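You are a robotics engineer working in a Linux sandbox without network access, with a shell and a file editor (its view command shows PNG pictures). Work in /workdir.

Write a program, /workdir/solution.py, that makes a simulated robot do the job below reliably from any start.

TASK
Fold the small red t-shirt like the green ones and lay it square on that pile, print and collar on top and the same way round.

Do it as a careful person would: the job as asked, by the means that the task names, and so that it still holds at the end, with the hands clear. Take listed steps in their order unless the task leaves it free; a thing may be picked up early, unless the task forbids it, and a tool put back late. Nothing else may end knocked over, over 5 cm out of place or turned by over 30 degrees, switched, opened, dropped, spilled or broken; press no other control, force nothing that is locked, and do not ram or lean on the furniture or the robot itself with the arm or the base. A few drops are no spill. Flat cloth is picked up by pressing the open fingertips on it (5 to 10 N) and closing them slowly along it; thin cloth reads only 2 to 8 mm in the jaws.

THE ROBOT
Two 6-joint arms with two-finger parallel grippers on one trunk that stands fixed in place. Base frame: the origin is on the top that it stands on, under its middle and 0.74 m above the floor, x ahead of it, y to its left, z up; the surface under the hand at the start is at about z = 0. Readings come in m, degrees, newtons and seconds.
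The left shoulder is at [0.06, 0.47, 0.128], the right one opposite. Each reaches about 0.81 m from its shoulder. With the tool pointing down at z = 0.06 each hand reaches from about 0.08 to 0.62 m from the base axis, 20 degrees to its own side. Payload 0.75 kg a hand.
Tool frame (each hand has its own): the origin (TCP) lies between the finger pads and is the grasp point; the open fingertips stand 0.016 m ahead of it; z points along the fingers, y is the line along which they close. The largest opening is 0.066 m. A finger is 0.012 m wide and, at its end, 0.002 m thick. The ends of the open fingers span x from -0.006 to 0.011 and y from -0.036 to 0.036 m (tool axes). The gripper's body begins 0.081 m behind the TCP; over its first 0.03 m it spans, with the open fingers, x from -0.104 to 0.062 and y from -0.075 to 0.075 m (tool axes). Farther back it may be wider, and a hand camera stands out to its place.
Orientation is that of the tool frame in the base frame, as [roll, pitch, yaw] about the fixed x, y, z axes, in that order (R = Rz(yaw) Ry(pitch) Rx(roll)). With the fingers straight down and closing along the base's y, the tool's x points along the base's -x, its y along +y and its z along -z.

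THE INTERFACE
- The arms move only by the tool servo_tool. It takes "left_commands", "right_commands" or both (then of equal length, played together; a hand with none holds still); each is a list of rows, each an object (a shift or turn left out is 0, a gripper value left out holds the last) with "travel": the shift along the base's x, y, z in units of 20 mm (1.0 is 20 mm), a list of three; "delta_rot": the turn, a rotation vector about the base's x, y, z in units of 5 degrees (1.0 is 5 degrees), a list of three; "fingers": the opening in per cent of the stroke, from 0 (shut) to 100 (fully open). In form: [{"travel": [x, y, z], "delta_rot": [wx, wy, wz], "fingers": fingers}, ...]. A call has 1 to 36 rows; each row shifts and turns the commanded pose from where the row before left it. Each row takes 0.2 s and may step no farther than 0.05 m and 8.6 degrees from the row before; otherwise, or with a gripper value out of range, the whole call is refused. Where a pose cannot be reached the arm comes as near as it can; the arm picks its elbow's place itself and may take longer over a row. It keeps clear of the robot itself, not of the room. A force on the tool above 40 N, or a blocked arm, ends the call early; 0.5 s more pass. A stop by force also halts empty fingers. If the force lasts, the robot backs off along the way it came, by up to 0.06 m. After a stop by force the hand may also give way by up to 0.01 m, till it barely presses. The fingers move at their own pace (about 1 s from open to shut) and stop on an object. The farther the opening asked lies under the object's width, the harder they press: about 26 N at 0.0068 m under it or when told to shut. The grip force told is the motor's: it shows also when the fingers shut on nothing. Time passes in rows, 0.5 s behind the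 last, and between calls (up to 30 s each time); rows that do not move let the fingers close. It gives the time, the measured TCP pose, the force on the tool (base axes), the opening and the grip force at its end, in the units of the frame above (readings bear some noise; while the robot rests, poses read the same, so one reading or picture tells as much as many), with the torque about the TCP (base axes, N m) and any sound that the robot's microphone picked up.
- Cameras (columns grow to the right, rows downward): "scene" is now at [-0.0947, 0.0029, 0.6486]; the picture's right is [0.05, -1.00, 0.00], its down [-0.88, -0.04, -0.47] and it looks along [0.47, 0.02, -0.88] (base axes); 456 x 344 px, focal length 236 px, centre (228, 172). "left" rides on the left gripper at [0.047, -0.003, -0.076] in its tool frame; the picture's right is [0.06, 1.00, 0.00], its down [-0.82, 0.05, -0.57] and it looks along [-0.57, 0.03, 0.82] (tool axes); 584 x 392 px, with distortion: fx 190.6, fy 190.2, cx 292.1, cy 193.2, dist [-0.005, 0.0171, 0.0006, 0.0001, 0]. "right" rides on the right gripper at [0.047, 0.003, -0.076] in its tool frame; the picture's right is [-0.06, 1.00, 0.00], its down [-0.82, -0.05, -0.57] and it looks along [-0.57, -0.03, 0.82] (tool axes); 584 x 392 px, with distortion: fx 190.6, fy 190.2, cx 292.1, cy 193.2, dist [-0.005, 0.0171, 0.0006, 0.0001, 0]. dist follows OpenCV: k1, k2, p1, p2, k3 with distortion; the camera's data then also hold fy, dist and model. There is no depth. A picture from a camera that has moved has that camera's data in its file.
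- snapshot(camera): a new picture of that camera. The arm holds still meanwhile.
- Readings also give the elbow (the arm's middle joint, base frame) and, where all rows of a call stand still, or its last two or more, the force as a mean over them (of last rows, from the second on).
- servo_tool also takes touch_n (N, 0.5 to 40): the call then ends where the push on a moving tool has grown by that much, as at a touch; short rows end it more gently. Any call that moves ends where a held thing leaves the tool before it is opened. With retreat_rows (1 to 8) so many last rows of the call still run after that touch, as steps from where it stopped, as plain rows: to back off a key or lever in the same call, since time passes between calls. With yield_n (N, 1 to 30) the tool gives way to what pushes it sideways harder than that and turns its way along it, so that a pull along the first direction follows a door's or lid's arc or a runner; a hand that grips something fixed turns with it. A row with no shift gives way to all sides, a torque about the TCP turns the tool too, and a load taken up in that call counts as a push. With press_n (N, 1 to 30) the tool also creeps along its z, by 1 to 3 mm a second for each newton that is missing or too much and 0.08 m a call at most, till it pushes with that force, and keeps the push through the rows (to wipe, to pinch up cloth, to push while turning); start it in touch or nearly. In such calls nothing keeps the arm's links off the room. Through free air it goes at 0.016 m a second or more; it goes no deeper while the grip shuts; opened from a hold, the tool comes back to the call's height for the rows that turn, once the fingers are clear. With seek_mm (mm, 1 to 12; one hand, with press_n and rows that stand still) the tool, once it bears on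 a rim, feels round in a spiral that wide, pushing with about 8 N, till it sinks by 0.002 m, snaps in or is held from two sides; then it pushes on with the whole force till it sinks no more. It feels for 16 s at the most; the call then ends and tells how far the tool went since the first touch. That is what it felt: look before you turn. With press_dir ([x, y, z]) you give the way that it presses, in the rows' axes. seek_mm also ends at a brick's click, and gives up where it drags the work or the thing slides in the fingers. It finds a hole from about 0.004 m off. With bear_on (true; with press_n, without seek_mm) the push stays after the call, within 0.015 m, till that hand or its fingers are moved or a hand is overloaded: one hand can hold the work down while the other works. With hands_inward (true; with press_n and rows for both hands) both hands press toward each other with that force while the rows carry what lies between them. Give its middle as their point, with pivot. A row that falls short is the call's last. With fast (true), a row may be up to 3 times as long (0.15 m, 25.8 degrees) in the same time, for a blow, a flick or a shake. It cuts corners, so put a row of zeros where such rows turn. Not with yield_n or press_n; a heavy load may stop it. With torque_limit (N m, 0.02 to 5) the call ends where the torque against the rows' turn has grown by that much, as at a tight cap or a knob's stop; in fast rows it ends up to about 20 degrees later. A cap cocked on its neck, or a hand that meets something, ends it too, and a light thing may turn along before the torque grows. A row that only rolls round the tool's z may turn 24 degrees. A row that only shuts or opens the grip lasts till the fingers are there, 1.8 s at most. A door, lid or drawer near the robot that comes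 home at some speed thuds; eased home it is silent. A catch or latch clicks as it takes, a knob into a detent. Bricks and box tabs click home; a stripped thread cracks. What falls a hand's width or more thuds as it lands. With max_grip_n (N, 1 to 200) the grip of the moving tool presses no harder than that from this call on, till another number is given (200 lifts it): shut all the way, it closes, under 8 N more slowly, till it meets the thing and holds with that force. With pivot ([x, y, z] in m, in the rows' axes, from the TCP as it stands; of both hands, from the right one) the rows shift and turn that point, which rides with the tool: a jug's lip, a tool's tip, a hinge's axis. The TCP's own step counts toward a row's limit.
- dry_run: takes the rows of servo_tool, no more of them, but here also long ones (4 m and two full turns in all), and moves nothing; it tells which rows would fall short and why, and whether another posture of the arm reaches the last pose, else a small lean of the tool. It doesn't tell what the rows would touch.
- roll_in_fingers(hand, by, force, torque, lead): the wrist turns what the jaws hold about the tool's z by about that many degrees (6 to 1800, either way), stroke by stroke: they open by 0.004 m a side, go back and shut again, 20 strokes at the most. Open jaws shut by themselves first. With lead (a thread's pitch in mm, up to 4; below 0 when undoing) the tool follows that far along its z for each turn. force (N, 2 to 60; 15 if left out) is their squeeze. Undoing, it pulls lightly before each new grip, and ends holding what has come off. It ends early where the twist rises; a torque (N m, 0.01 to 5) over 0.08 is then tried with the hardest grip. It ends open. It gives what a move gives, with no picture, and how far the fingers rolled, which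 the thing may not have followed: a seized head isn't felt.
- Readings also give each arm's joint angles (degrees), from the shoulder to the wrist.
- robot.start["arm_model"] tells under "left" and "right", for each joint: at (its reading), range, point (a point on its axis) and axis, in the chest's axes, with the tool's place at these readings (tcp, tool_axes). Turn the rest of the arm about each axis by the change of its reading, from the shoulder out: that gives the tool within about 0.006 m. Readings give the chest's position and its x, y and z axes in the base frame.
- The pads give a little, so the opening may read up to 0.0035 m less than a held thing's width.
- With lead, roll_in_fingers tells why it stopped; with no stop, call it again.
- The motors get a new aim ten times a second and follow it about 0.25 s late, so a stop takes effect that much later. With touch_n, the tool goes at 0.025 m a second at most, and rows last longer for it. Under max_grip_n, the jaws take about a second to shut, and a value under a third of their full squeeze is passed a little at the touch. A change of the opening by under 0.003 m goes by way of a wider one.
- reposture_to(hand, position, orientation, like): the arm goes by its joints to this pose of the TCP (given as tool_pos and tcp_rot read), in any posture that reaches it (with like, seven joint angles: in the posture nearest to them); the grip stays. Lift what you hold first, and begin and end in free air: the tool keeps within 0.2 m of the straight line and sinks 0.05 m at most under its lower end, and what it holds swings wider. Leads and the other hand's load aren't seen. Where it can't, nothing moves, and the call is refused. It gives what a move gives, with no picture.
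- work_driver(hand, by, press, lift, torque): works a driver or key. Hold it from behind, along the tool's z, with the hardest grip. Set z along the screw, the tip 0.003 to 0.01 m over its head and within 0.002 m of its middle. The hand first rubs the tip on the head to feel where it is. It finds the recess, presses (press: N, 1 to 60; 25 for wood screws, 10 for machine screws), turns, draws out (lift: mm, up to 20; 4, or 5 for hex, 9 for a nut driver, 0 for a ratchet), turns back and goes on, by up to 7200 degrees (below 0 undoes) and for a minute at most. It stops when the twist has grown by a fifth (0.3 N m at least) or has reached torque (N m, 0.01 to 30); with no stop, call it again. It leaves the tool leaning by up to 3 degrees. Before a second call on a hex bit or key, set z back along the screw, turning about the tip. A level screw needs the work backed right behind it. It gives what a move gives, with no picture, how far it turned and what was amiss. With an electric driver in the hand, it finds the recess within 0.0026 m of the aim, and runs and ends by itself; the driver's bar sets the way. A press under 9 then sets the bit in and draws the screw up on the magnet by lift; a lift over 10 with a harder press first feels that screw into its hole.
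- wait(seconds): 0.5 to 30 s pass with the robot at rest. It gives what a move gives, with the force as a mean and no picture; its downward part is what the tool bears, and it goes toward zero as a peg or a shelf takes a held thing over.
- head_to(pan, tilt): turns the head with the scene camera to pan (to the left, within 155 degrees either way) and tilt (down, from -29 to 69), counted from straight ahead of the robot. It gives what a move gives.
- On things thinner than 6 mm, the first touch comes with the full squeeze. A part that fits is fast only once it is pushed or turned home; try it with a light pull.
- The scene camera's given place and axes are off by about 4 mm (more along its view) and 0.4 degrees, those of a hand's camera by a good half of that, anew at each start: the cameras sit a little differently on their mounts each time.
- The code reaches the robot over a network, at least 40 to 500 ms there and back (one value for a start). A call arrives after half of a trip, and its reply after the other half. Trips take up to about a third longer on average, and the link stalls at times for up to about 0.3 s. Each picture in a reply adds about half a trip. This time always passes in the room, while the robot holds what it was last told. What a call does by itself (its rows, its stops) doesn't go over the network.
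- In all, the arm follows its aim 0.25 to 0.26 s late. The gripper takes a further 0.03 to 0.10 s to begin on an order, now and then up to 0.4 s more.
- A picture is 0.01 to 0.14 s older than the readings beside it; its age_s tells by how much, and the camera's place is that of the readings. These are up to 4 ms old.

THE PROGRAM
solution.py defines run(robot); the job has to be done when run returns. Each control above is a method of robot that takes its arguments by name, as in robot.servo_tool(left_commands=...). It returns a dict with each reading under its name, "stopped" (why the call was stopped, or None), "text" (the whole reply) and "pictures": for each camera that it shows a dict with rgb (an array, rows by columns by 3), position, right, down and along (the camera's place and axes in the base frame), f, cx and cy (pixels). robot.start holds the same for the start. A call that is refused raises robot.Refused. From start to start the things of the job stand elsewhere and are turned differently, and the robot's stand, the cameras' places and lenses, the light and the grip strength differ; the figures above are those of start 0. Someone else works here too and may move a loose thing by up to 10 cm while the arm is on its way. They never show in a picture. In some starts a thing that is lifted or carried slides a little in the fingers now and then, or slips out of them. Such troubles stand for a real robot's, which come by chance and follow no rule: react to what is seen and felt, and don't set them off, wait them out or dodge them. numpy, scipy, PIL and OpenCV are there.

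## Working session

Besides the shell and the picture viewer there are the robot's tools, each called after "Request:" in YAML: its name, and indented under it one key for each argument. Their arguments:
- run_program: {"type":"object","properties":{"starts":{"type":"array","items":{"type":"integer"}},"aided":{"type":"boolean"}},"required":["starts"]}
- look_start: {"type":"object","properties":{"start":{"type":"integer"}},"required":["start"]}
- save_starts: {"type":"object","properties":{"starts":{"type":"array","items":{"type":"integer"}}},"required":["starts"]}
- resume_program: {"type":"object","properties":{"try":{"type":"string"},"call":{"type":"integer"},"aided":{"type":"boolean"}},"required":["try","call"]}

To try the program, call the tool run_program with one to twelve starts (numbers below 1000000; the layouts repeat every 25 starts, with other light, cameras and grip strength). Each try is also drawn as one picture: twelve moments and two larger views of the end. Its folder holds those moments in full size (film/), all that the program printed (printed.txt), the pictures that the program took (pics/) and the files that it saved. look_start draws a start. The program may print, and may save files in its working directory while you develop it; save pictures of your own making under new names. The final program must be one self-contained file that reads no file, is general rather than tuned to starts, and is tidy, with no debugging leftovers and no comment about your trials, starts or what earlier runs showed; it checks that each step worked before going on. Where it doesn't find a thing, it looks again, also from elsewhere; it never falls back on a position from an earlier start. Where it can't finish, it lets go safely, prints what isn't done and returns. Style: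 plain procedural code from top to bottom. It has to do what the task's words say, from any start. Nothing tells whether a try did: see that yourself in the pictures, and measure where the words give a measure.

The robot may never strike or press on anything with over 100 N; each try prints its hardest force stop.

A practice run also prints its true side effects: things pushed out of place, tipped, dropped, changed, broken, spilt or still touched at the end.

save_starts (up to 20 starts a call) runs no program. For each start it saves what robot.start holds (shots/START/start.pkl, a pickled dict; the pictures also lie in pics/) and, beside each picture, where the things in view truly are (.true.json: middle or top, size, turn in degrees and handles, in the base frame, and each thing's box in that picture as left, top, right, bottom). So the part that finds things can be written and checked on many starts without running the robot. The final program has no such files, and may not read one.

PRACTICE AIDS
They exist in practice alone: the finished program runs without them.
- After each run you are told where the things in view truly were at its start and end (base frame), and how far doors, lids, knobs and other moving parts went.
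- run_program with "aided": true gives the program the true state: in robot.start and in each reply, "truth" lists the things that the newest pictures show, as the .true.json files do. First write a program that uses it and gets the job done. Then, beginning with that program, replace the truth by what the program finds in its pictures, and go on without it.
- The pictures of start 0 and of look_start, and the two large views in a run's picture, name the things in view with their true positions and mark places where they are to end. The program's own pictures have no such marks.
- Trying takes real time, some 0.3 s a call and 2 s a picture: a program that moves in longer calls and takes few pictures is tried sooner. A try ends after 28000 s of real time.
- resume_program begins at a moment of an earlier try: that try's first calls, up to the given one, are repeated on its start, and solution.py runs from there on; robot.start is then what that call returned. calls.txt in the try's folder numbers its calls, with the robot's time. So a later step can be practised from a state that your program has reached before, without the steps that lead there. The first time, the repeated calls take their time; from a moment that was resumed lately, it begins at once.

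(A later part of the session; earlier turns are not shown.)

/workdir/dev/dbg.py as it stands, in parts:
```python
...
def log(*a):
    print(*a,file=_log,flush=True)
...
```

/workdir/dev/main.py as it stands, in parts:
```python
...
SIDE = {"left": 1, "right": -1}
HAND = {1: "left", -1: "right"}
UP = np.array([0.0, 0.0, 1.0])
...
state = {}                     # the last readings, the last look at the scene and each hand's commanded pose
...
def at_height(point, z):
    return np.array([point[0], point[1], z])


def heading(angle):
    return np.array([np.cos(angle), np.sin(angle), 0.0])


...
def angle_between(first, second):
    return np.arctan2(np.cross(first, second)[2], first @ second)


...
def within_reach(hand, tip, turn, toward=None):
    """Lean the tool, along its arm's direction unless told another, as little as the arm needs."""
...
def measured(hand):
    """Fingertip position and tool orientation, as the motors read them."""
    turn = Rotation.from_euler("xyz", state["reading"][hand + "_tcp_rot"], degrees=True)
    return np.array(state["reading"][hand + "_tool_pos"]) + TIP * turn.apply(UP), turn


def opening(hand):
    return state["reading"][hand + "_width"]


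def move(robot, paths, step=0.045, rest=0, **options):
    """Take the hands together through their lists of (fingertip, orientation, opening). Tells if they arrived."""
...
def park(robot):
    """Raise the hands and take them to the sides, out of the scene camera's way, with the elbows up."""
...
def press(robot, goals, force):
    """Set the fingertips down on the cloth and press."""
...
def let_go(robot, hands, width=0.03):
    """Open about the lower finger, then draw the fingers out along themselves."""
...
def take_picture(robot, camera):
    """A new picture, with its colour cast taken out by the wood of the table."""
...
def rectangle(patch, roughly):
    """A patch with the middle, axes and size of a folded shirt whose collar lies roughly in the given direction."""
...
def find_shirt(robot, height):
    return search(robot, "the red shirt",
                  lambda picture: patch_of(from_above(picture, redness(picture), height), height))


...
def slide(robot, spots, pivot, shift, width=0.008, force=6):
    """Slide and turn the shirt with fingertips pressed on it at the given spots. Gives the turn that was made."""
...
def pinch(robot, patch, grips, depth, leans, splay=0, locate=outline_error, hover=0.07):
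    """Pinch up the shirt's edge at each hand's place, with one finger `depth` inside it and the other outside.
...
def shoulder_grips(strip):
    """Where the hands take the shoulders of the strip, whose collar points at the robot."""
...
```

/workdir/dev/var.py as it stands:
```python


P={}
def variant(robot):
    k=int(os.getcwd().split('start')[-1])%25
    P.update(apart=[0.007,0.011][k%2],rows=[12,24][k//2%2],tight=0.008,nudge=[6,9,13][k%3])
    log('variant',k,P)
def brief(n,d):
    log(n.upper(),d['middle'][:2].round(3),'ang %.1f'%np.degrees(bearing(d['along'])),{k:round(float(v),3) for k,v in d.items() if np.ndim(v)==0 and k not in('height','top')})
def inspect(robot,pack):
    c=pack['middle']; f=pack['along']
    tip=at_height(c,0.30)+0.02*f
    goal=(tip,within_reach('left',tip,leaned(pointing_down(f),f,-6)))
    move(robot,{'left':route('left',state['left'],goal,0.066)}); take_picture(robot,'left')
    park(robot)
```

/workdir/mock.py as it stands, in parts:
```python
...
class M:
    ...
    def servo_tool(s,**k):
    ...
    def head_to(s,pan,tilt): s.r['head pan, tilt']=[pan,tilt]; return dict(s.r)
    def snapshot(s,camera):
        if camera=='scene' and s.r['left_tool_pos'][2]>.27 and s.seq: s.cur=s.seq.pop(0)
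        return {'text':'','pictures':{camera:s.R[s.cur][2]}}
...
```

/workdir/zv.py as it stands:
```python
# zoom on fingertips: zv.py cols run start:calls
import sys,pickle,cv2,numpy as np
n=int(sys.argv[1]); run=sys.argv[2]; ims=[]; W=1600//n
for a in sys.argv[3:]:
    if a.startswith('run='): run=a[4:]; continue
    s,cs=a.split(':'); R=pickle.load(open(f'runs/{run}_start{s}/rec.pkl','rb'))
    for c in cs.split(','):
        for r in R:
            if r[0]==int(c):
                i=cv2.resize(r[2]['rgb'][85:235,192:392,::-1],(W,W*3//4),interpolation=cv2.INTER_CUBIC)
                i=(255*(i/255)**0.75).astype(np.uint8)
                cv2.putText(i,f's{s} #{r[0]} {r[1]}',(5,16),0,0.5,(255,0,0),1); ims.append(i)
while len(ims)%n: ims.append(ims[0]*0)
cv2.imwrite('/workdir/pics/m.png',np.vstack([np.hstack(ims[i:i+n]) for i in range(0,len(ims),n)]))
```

View /workdir/runs/020_start126/film.png

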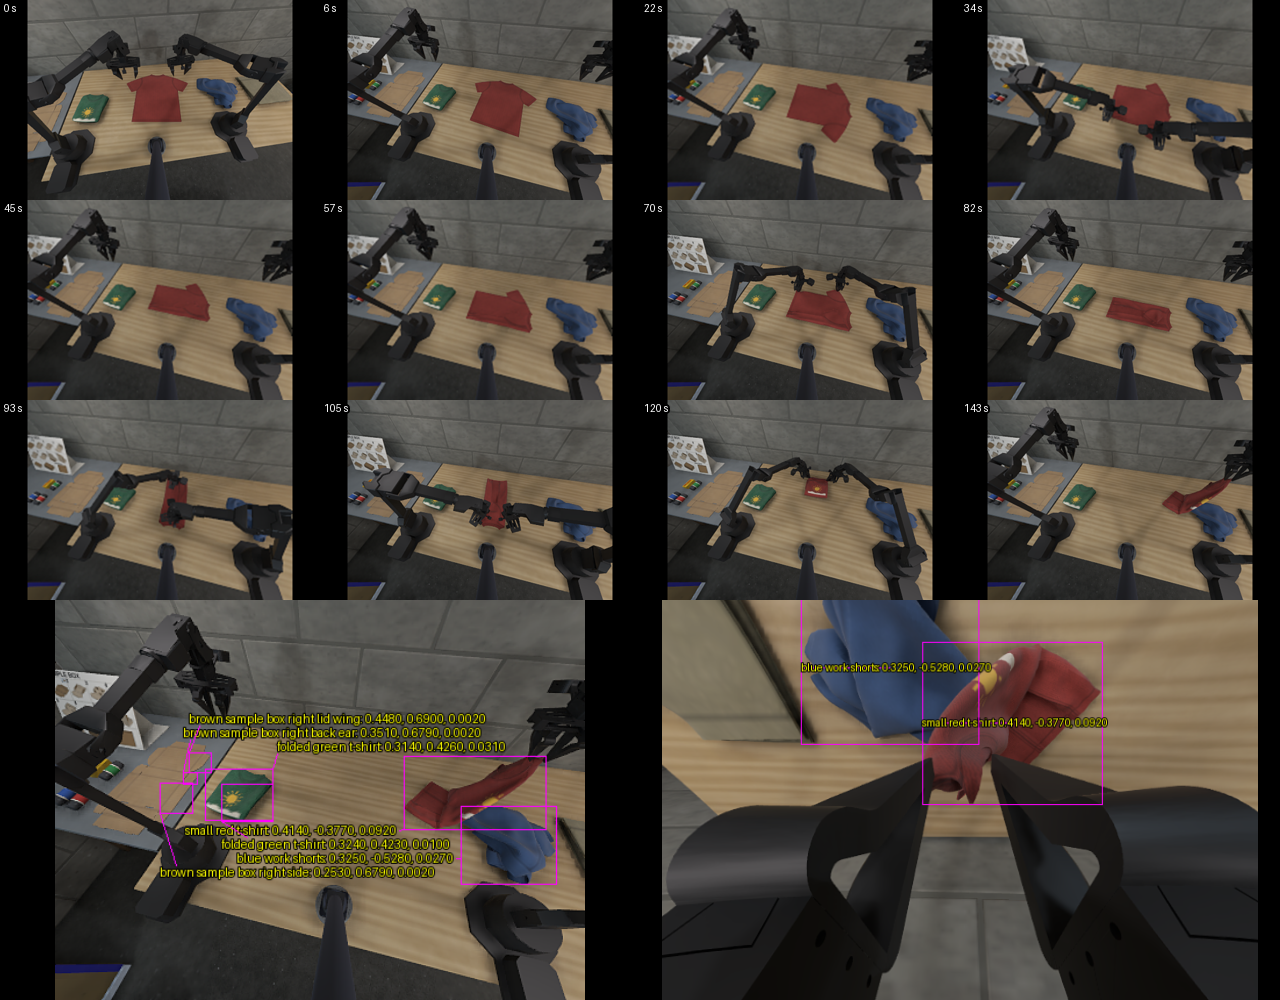

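```bash
cd /workdir && sed -n '74,80p' runs/020_start126/calls.txt; cat > dev/exp_head.py <<'E'


def begin(robot):
    state["reading"] = robot.start
    state["shoulder"] = {h: np.array([0.06, 0.47*s, 0.128]) for h, s in SIDE.items()}
    if "arm_model" in robot.start:
        state["shoulder"] = {hand: np.add(robot.start["chest position"], robot.start["arm_model"][hand]["point"][1]) for hand in SIDE}
    state.update({hand: measured(hand) for hand in SIDE})
    variant(robot)
E
cat > dev/exp.py <<'E'
def run(robot):
    begin(robot)
    def look():
        for c in ('right','left','scene'): take_picture(robot,c)
    look()
    move(robot,{h:[(*state[h],w) for w in (0.012,0.024,0.03,0.03)] for h in SIDE}); look()
    move(robot,{h:[(state[h][0]-0.025*state[h][1].apply(UP),state[h][1],None)] for h in SIDE},step=0.015); look()
    move(robot,{h:[(state[h][0]-0.035*state[h][1].apply(UP),state[h][1],None)] for h in SIDE},step=0.02); look()
    move(robot,{h:[(*state[h],w) for w in (0.045,0.06,0.066,0.066)] for h in SIDE}); look()
E
cat > buildx.sh <<'E'
cat dev/main.py dev/var.py dev/exp_head.py dev/exp.py dev/dbg.py > solution.py; python3 -m py_compile solution.py && echo built; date
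E
sh buildx.sh
```

```text
74 115.9 s servo_tool
75 116.0 s snapshot
76 120.1 s servo_tool
77 120.2 s snapshot
78 132.3 s servo_tool
79 136.5 s servo_tool
80 137.4 s reposture_to
built
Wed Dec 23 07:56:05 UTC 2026
```

Request:
resume_program:
  try: "020_start126"
  call: 77
  aided: true

```text
start 126: the program ran to its end; ended at 138 s after 19 calls; force stops 0; side effects: child shirt is still touched; picture: runs/021_start126/film.png
truly, at the start (base frame, m): small red t-shirt middle [0.382, -0.046, 0.002], its own corners (two of the hem, then the upper outer ends) [[0.13, -0.18, 0.002], [0.175, 0.15, 0.002], [0.529, 0.189, 0.003], [0.462, -0.311, 0.003]], the middle of its top edge [0.583, -0.073, 0.002], 100% lying open; blue work shorts middle [0.325, -0.528, 0.027], its own corners (two of the hem, then the upper outer ends) [[0.363, -0.485, 0.002], [0.236, -0.49, 0.001], [0.296, -0.487, 0.013], [0.325, -0.439, 0.001]], the middle of its top edge [0.184, -0.504, 0.034], 24% lying open; folded green t-shirt middle [0.314, 0.426, 0.031], turned -99.0 degrees; folded green t-shirt middle [0.324, 0.423, 0.01], turned -102.0 degrees
truly, at the end (base frame, m): small red t-shirt middle [0.501, -0.002, 0.014], its own corners (two of the hem, then the upper outer ends) [[0.584, 0.051, 0.009], [0.58, -0.016, 0.01], [0.534, 0.043, 0.013], [0.536, -0.045, 0.012]], the middle of its top edge [0.591, -0.036, 0.045], 27% lying open; folded green t-shirt middle [0.314, 0.426, 0.031], turned -99.0 degrees; folded green t-shirt middle [0.324, 0.423, 0.01], turned -102.0 degrees
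truly, parts that move: brown sample box right back ear turns from 90 (shut) to 0 (open) degrees: 0 at the start, 0 to 0 on the way, 0 at the end; brown sample box right lid wing turns from 90 (shut) to 0 (open) degrees: 0 at the start, 0 to 0 on the way, 0 at the end; brown sample box right side turns from 90 (shut) to 0 (open) degrees: 0 at the start, 0 to 0 on the way, 0 at the end
```

```bash
cd /workdir && grep servo runs/021_start126/log.txt | cut -c1-190; python3 zv.py 5 021 126:1,5,9,13,17,2,6,10,14,18
```

```text
#4 servo_tool t=132.2 real=463 | l n=4 tip [590  82  26] lag [-1  1 -6] F [0.1, -0.4, 1.1] w 30.4 | r n=4 tip [590 -71  25] lag [ 1 -1 -4] F [-4.4, -1.9, 1.4] w 30.0
#8 servo_tool t=133.6 real=476 | l n=2 tip [587  95  32] lag [ -1   1 -22] F [10.0, -5.3, -1.3] w 30.4 | r n=2 tip [587 -83  31] lag [  2  -1 -19] F [8.9, 5.4, -0.9] w 30.0
#12 servo_tool t=135.2 real=491 | l n=2 tip [584 112  61] lag [  1   0 -21] F [9.5, -4.5, -0.3] w 30.4 | r n=2 tip [ 582 -100   62] lag [  2   1 -18] F [9.8, 5.2, -0.5] w 30.0
#16 servo_tool t=137.4 real=509 | l n=4 tip [583 113  60] lag [ -1   1 -22] F [2.9, -1.0, -1.5] w 65.9 | r n=4 tip [ 581 -100   63] lag [  1   0 -18] F [6.2, 2.9, -1.6] w 65.9
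```

View /workdir/pics/m.png

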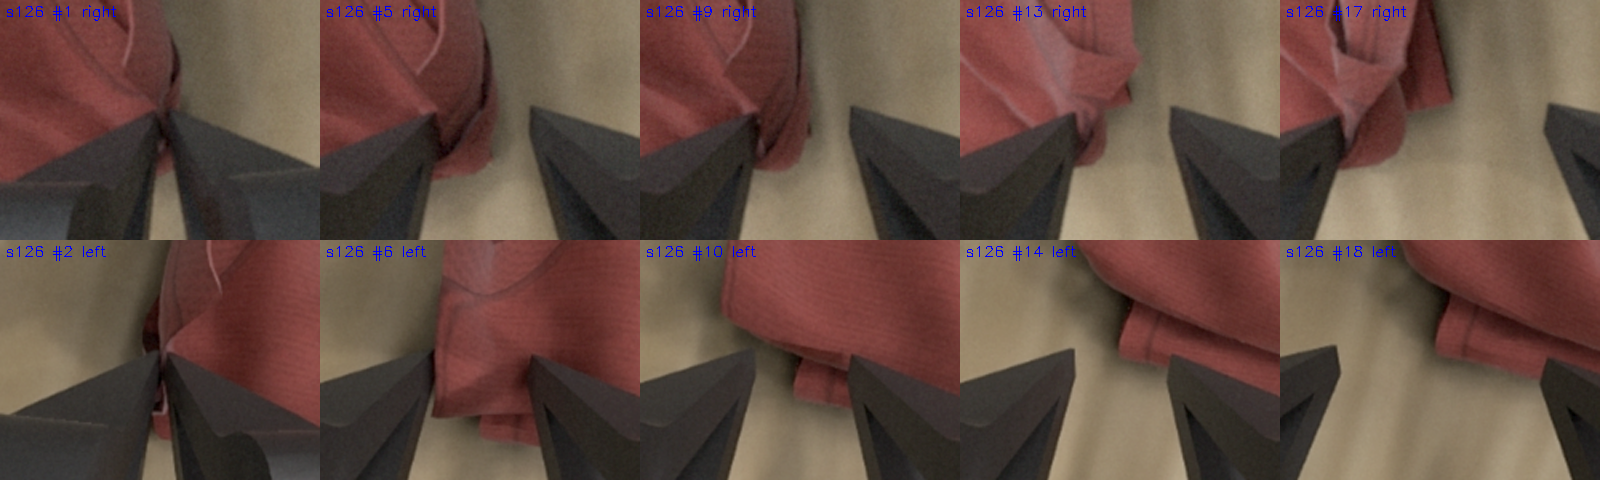

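```bash
cd /workdir && cat > dev/exp.py <<'E'
def run(robot):
    begin(robot)
    def look():
        for c in ('right','scene'): take_picture(robot,c)
    home={h:state[h] for h in SIDE}
    let_go(robot,SIDE); look()
    h='right'; tip,turn=state[h]
    move(robot,{h:[(tip,turn,w) for w in (0,0.03)]}); look()
    robot.servo_tool(right_commands=[{'travel':[0,0,2.5]},{'travel':[0,0,-2.5]}]*3+[{}],fast=True); look()
    # pin with the left hand
    spot=at_height(home[h][0],0.008)+np.array([-0.02,0.06,0])
    t=within_reach('left',spot,home['left'][1])
    move(robot,{'left':[(spot+0.06*UP,t,0.008)]})
    press(robot,{'left':(spot,t)},8); look()
    for k in range(4):
        tip=tip+np.array([0,-0.012,0.012]); move(robot,{h:[(tip,within_reach(h,tip,turn),None)]}); look()
    move(robot,{'left':[(spot+0.08*UP,t,0.008)]}); look()
E
sh buildx.sh
```

```text
built
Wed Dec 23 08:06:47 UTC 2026
```

Request:
resume_program:
  try: "020_start126"
  call: 77
  aided: true

```text
start 126: the program ran to its end; ended at 148 s after 30 calls; force stops 0; side effects: child shirt is still touched; picture: runs/022_start126/film.png
truly, at the start (base frame, m): small red t-shirt middle [0.382, -0.046, 0.002], its own corners (two of the hem, then the upper outer ends) [[0.13, -0.18, 0.002], [0.175, 0.15, 0.002], [0.529, 0.189, 0.003], [0.462, -0.311, 0.003]], the middle of its top edge [0.583, -0.073, 0.002], 100% lying open; blue work shorts middle [0.325, -0.528, 0.027], its own corners (two of the hem, then the upper outer ends) [[0.363, -0.485, 0.002], [0.236, -0.49, 0.001], [0.296, -0.487, 0.013], [0.325, -0.439, 0.001]], the middle of its top edge [0.184, -0.504, 0.034], 24% lying open; folded green t-shirt middle [0.314, 0.426, 0.031], turned -99.0 degrees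; folded green t-shirt middle [0.324, 0.423, 0.01], turned -102.0 degrees
truly, at the end (base frame, m): small red t-shirt middle [0.511, -0.041, 0.019], its own corners (two of the hem, then the upper outer ends) [[0.599, 0.006, 0.009], [0.582, -0.062, 0.01], [0.571, -0.014, 0.007], [0.537, -0.101, 0.036]], the middle of its top edge [0.602, -0.093, 0.056], 28% lying open
```

```bash
cd /workdir && grep "servo\|Error" runs/022_start126/log.txt | cut -c1-190; python3 zv.py 5 022 126:$(grep "snapshot.* right" runs/022_start126/log.txt | sed 's/ .*//; s/#//' | paste -sd,)
```

```text
#1 servo_tool t=132.3 real=124 | l n=7 tip [583 110  60] lag [  0  -2 -23] F [8.5, -5.5, -1.3] w 30.4 | r n=7 tip [ 583 -100   64] lag [  2   0 -17] F [8.5, 4.3, -1.2] w 30.0
#4 servo_tool t=134.4 real=142 | r n=2 tip [ 580 -100   63] lag [  0   0 -18] F [9.0, 5.2, 0.1] w 29.6
#7 servo_tool t=136.7 real=156 | r n=7 tip [586 -98  85] lag [6 2 4] F [2.1, 1.3, 2.1] w 29.6
#10 servo_tool t=138.2 real=165 | l n=3 tip [565 -12  58] lag [ -4  -2 -10] F [-7.8, 4.5, -0.1] w 8.6
#11 servo_tool t=140.3 real=178 | l n=5 tip [570 -12  15] lag [ 1 -2  0] F [2.7, -3.4, 3.9] w 7.0
#12 servo_tool t=141.1 real=185 | l n=1 tip [570 -13  14] lag [ 1 -3  5] F [1.4, -1.6, 5.4] w 7.0
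#13 servo_tool t=141.9 real=191 | l n=1 tip [571 -13  14] lag [ 2 -3  8] F [-3.9, 3.3, 8.5] w 7.0
#16 servo_tool t=143.0 real=201 | r n=1 tip [ 586 -108   76] lag [  6   4 -17] F [9.2, 5.3, -1.9] w 29.6
#19 servo_tool t=144.1 real=212 | r n=1 tip [ 581 -115   86] lag [  0   9 -19] F [9.9, 7.0, -2.3] w 29.6
#22 servo_tool t=145.2 real=225 | r n=1 tip [ 575 -120   96] lag [ -6  16 -21] F [9.3, 8.5, -2.7] w 29.6
#25 servo_tool t=146.3 real=243 | r n=1 tip [ 578 -135  109] lag [ -3  13 -20] F [9.7, 6.7, -2.8] w 29.6
#28 servo_tool t=147.6 real=255 | l n=2 tip [565  -9  55] lag [ -4   1 -33] F [0.1, -0.2, -1.6] w 7.0
```

View /workdir/pics/m.png

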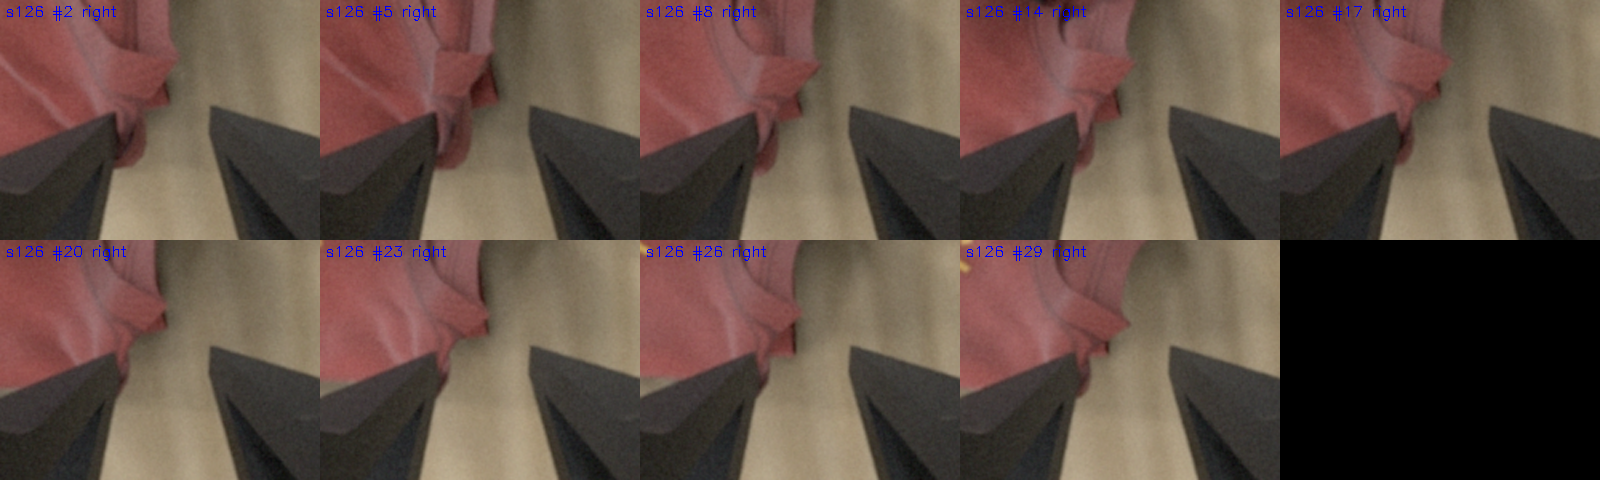

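```bash
cd /workdir && cat > dev/exp.py <<'E'
def run(robot):
    begin(robot)
    def look():
        for c in ('right','left'): take_picture(robot,c)
    look()
    move(robot,{h:[(state[h][0]+0.004*UP,state[h][1],0.015),(state[h][0]+0.008*UP,state[h][1],0.03)] for h in SIDE}); look()
    move(robot,{h:[(state[h][0]+0.02*UP,state[h][1],None)] for h in SIDE}); look()
    move(robot,{h:[(state[h][0]+0.04*UP,state[h][1],None)] for h in SIDE}); look()
E
sh buildx.sh
```

```text
built
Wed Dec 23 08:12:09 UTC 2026
```

Request:
resume_program:
  try: "020_start126"
  call: 69
  aided: true

```text
start 126: the program ran to its end; ended at 114 s after 11 calls; force stops 0; side effects: child shirt is still touched; picture: runs/023_start126/film.png
truly, at the start (base frame, m): small red t-shirt middle [0.382, -0.046, 0.002], its own corners (two of the hem, then the upper outer ends) [[0.13, -0.18, 0.002], [0.175, 0.15, 0.002], [0.529, 0.189, 0.003], [0.462, -0.311, 0.003]], the middle of its top edge [0.583, -0.073, 0.002], 100% lying open; blue work shorts middle [0.325, -0.528, 0.027], its own corners (two of the hem, then the upper outer ends) [[0.363, -0.485, 0.002], [0.236, -0.49, 0.001], [0.296, -0.487, 0.013], [0.325, -0.439, 0.001]], the middle of its top edge [0.184, -0.504, 0.034], 24% lying open; folded green t-shirt middle [0.314, 0.426, 0.031], turned -99.0 degrees; folded green t-shirt middle [0.324, 0.423, 0.01], turned -102.0 degrees
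truly, at the end (base frame, m): small red t-shirt middle [0.351, -0.001, 0.01], its own corners (two of the hem, then the upper outer ends) [[0.573, 0.054, 0.01], [0.567, -0.009, 0.013], [0.239, 0.052, 0.017], [0.246, -0.038, 0.022]], the middle of its top edge [0.155, -0.011, 0.027], 51% lying open; folded green t-shirt middle [0.314, 0.426, 0.031], turned -99.0 degrees; folded green t-shirt middle [0.324, 0.423, 0.01], turned -102.0 degrees
truly, parts that move: brown sample box right back ear turns from 90 (shut) to 0 (open) degrees: 0 at the start, 0 to 0 on the way, 0 at the end; brown sample box right lid wing turns from 90 (shut) to 0 (open) degrees: 0 at the start, 0 to 0 on the way, 0 at the end; brown sample box right side turns from 90 (shut) to 0 (open) degrees: 0 at the start, 0 to 0 on the way, 0 at the end
```

```bash
cd /workdir && grep "servo\|Error" runs/023_start126/log.txt | cut -c1-190; python3 zv.py 4 023 126:1,4,7,10,2,5,8,11
```

```text
#3 servo_tool t=111.9 real=325 | l n=2 tip [180  76   6] lag [-1  3 -8] F [-0.5, -0.5, -1.2] w 30.0 | r n=2 tip [174 -70   8] lag [-1 -3 -8] F [-0.2, -0.7, -2.0] w 29.6
#6 servo_tool t=113.0 real=332 | l n=1 tip [181  76  25] lag [ 1  4 -9] F [0.4, 0.0, -2.7] w 30.0 | r n=1 tip [174 -71  25] lag [ -1  -4 -10] F [-1.3, -0.4, -2.7] w 30.0
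#9 servo_tool t=114.2 real=340 | l n=1 tip [181  74  67] lag [ 1  2 -7] F [0.2, 0.0, -3.1] w 30.0 | r n=1 tip [176 -69  63] lag [  1  -1 -12] F [0.3, 1.3, -2.9] w 30.0
```

View /workdir/pics/m.png

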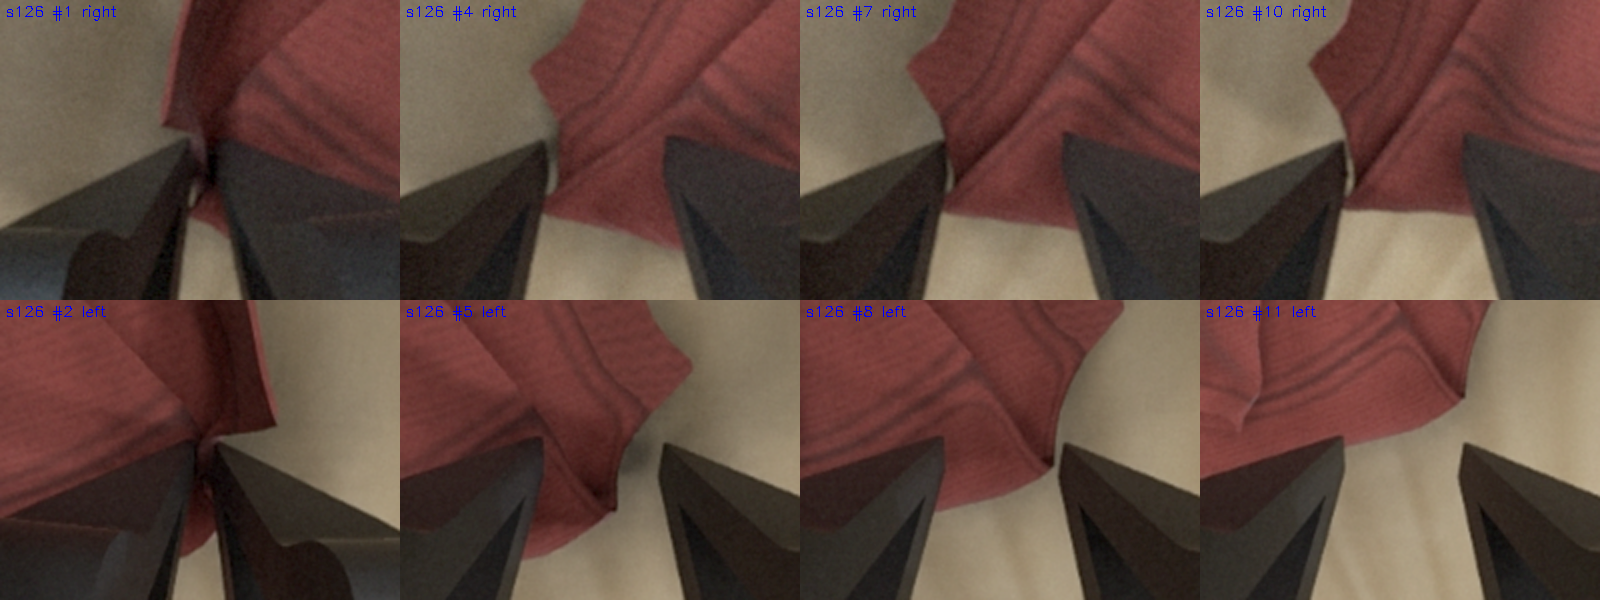

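```bash
cd /workdir && python3 iv.py 6 020 && cp pics/m.png pics/m020.png && cat > dev/exp.py <<'E'
SETS=[(0.012,(8,3),9),(0.012,(8,3),6),(0.012,(12,8),9),(0.018,(8,3),9),(0.018,(10,6),6.5),(0.012,(12,8),6.5)]
def fold_end(robot, along, length):
    global PINCH_FORCE
    k=int(os.getcwd().split('start')[-1])%25; n=0
    while n<7:
        strip = rectangle(find_shirt(robot, 0.005), along)
        brief("strip", strip)
        middle, along = strip["middle"], strip["along"]
        shift = at_height(np.array([0.365, 0, 0]) - middle, angle_between(along, heading(np.pi)))
        if np.any(np.abs(shift) > (0.04, 0.035, 0.14)):
            collar_side = 1 if along[1] > 0 else -1
            spots = {HAND[end * collar_side]: middle + end * (strip["length"] / 2 - 0.04) * along for end in (1, -1)}
            along = slide(robot, spots, middle, shift).apply(along); continue
        i=(k+n*(1 if k<6 else -1))%6; n+=1
        depth,leans,PINCH_FORCE=SETS[i]; log('SET',i)
        grips = shoulder_grips(strip)
        splay = max(0, 280 * (0.14 - (grips["right"][0] - grips["left"][0]) @ strip["across"]))
        errors = pinch(robot, strip, grips, depth, leans, splay)
        if errors:
            for h in SIDE: take_picture(robot,h)
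            base={h:(measured(h)[0],state[h][1]) for h in SIDE}
            ok=move(robot,{h:[(base[h][0]+[0.005,0.002*SIDE[h],0.04],base[h][1],None),(base[h][0]+[0.045,0.007*SIDE[h],0.10],base[h][1],None)] for h in SIDE})
            log('LIFT',ok,[round(opening(h)*1000,1) for h in SIDE])
            for h in SIDE: take_picture(robot,h)
            move(robot,{h:[(base[h][0]+[0.0,0,0.03],base[h][1],None),(base[h][0]+[0.0,0,0.008],base[h][1],None)] for h in SIDE})
            let_go(robot,SIDE)
        T=robot.snapshot(camera='scene')['truth']; top=[t['top_z'] for t in T if 'red' in t['name']]; log('TOP',top)
        if top and top[0]>0.048: break
    park(robot); robot.head_to(pan=-100,tilt=-20); take_picture(robot,'scene')
    raise SystemExit
_job=run
def run(robot):
    try: _job(robot)
    except SystemExit: pass
E
sh buildx.sh
```

```text
built
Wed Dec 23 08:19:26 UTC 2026
```

View /workdir/pics/m020.png

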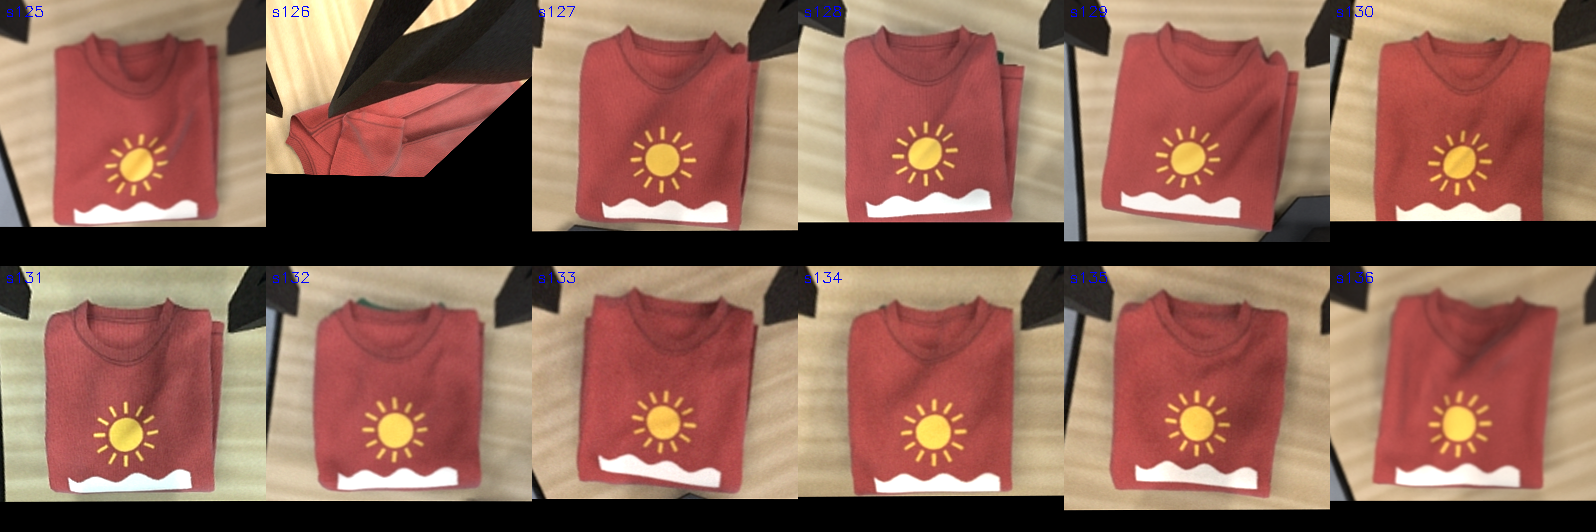

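```bash
cd /workdir && python3 ev.py 020 all | grep "^s12[5789]\|^s13[12]" | cut -c1-95; grep -h -m1 "^sideways" runs/020_start1*/log.txt | cut -c10-12 | tr '\n' ' '
```

```text
s125 #86  ang  -8.6 L 196 W 186/187 skew  -6 neck 205,  8 hem 191, -8 top 33 z 12
s125 #99  ang -16.9 L 198 W 186/185 skew  -8 neck 206, 10 hem 191, -9 top 32 z 12
s125 #121 ang -18.4 L 196 W 182/193 skew  -4 neck 204, 12 hem 191,-11 top 71 z 52 | dang -0.4 n
s125 #137 ang -19.1 L 197 W 183/190 skew  -4 neck 202, 13 hem 191,-13 top 74 z 52 | dang -1.1 n
s125 #153 ang -18.8 L 197 W 181/189 skew  -5 neck 201, 11 hem 192,-11 top 76 z 52 | dang -0.8 n
s127 #85  ang   0.7 L 194 W 183/186 skew  -9 neck 208, -3 hem 182, 21 top 37 z 13
s127 #98  ang  -1.0 L 195 W 179/186 skew  -9 neck 209, -3 hem 183, 21 top 38 z 12
s127 #120 ang   2.1 L 192 W 179/197 skew  -4 neck 208,  1 hem 186, 11 top 81 z 53 | dang -0.9 n
s128 #93  ang   1.2 L 210 W 186/167 skew   8 neck 217,-12 hem 176, -7 top 35 z 13
s128 #106 ang  19.1 L 211 W 184/167 skew   9 neck 216,-10 hem 176,-10 top 31 z 13
s128 #129 ang  12.9 L 188 W 180/209 skew  -4 neck 214, 12 hem 179,-19 top 74 z 53 | dang -0.1 n
s129 #94  ang  -1.0 L 202 W 197/172 skew   2 neck 216, -3 hem 184, -3 top 32 z 12
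s129 #107 ang -10.1 L 192 W 198/191 skew  -7 neck 215,  7 hem 184, -5 top 32 z 12
s129 #132 ang -12.5 L 192 W 195/199 skew  -2 neck 210,  7 hem 186,-12 top 76 z 53 | dang -0.5 n
s131 #81  ang  -4.9 L 199 W 187/174 skew   4 neck 209,  3 hem 187,-15 top 37 z 12
s131 #95  ang  -7.4 L 194 W 186/187 skew  -3 neck 209, 10 hem 189,-15 top 37 z 12
s131 #117 ang  -4.9 L 193 W 181/204 skew  -5 neck 210, 12 hem 192,-19 top 77 z 53 | dang -0.9 n
s132 #80  ang  -1.1 L 191 W 182/185 skew  12 neck 198, -0 hem 182, -6 top 41 z 13
s132 #93  ang   2.9 L 191 W 182/183 skew  12 neck 199, -1 hem 182, -5 top 41 z 13
s132 #116 ang   6.7 L 187 W 180/192 skew   3 neck 199,  9 hem 184,-11 top 80 z 53 | dang  3.7 n
1 [ -1  -1  1 [ 1 [ 1 [ 1 [ 1 [ -1  -1  -1  -1  
```

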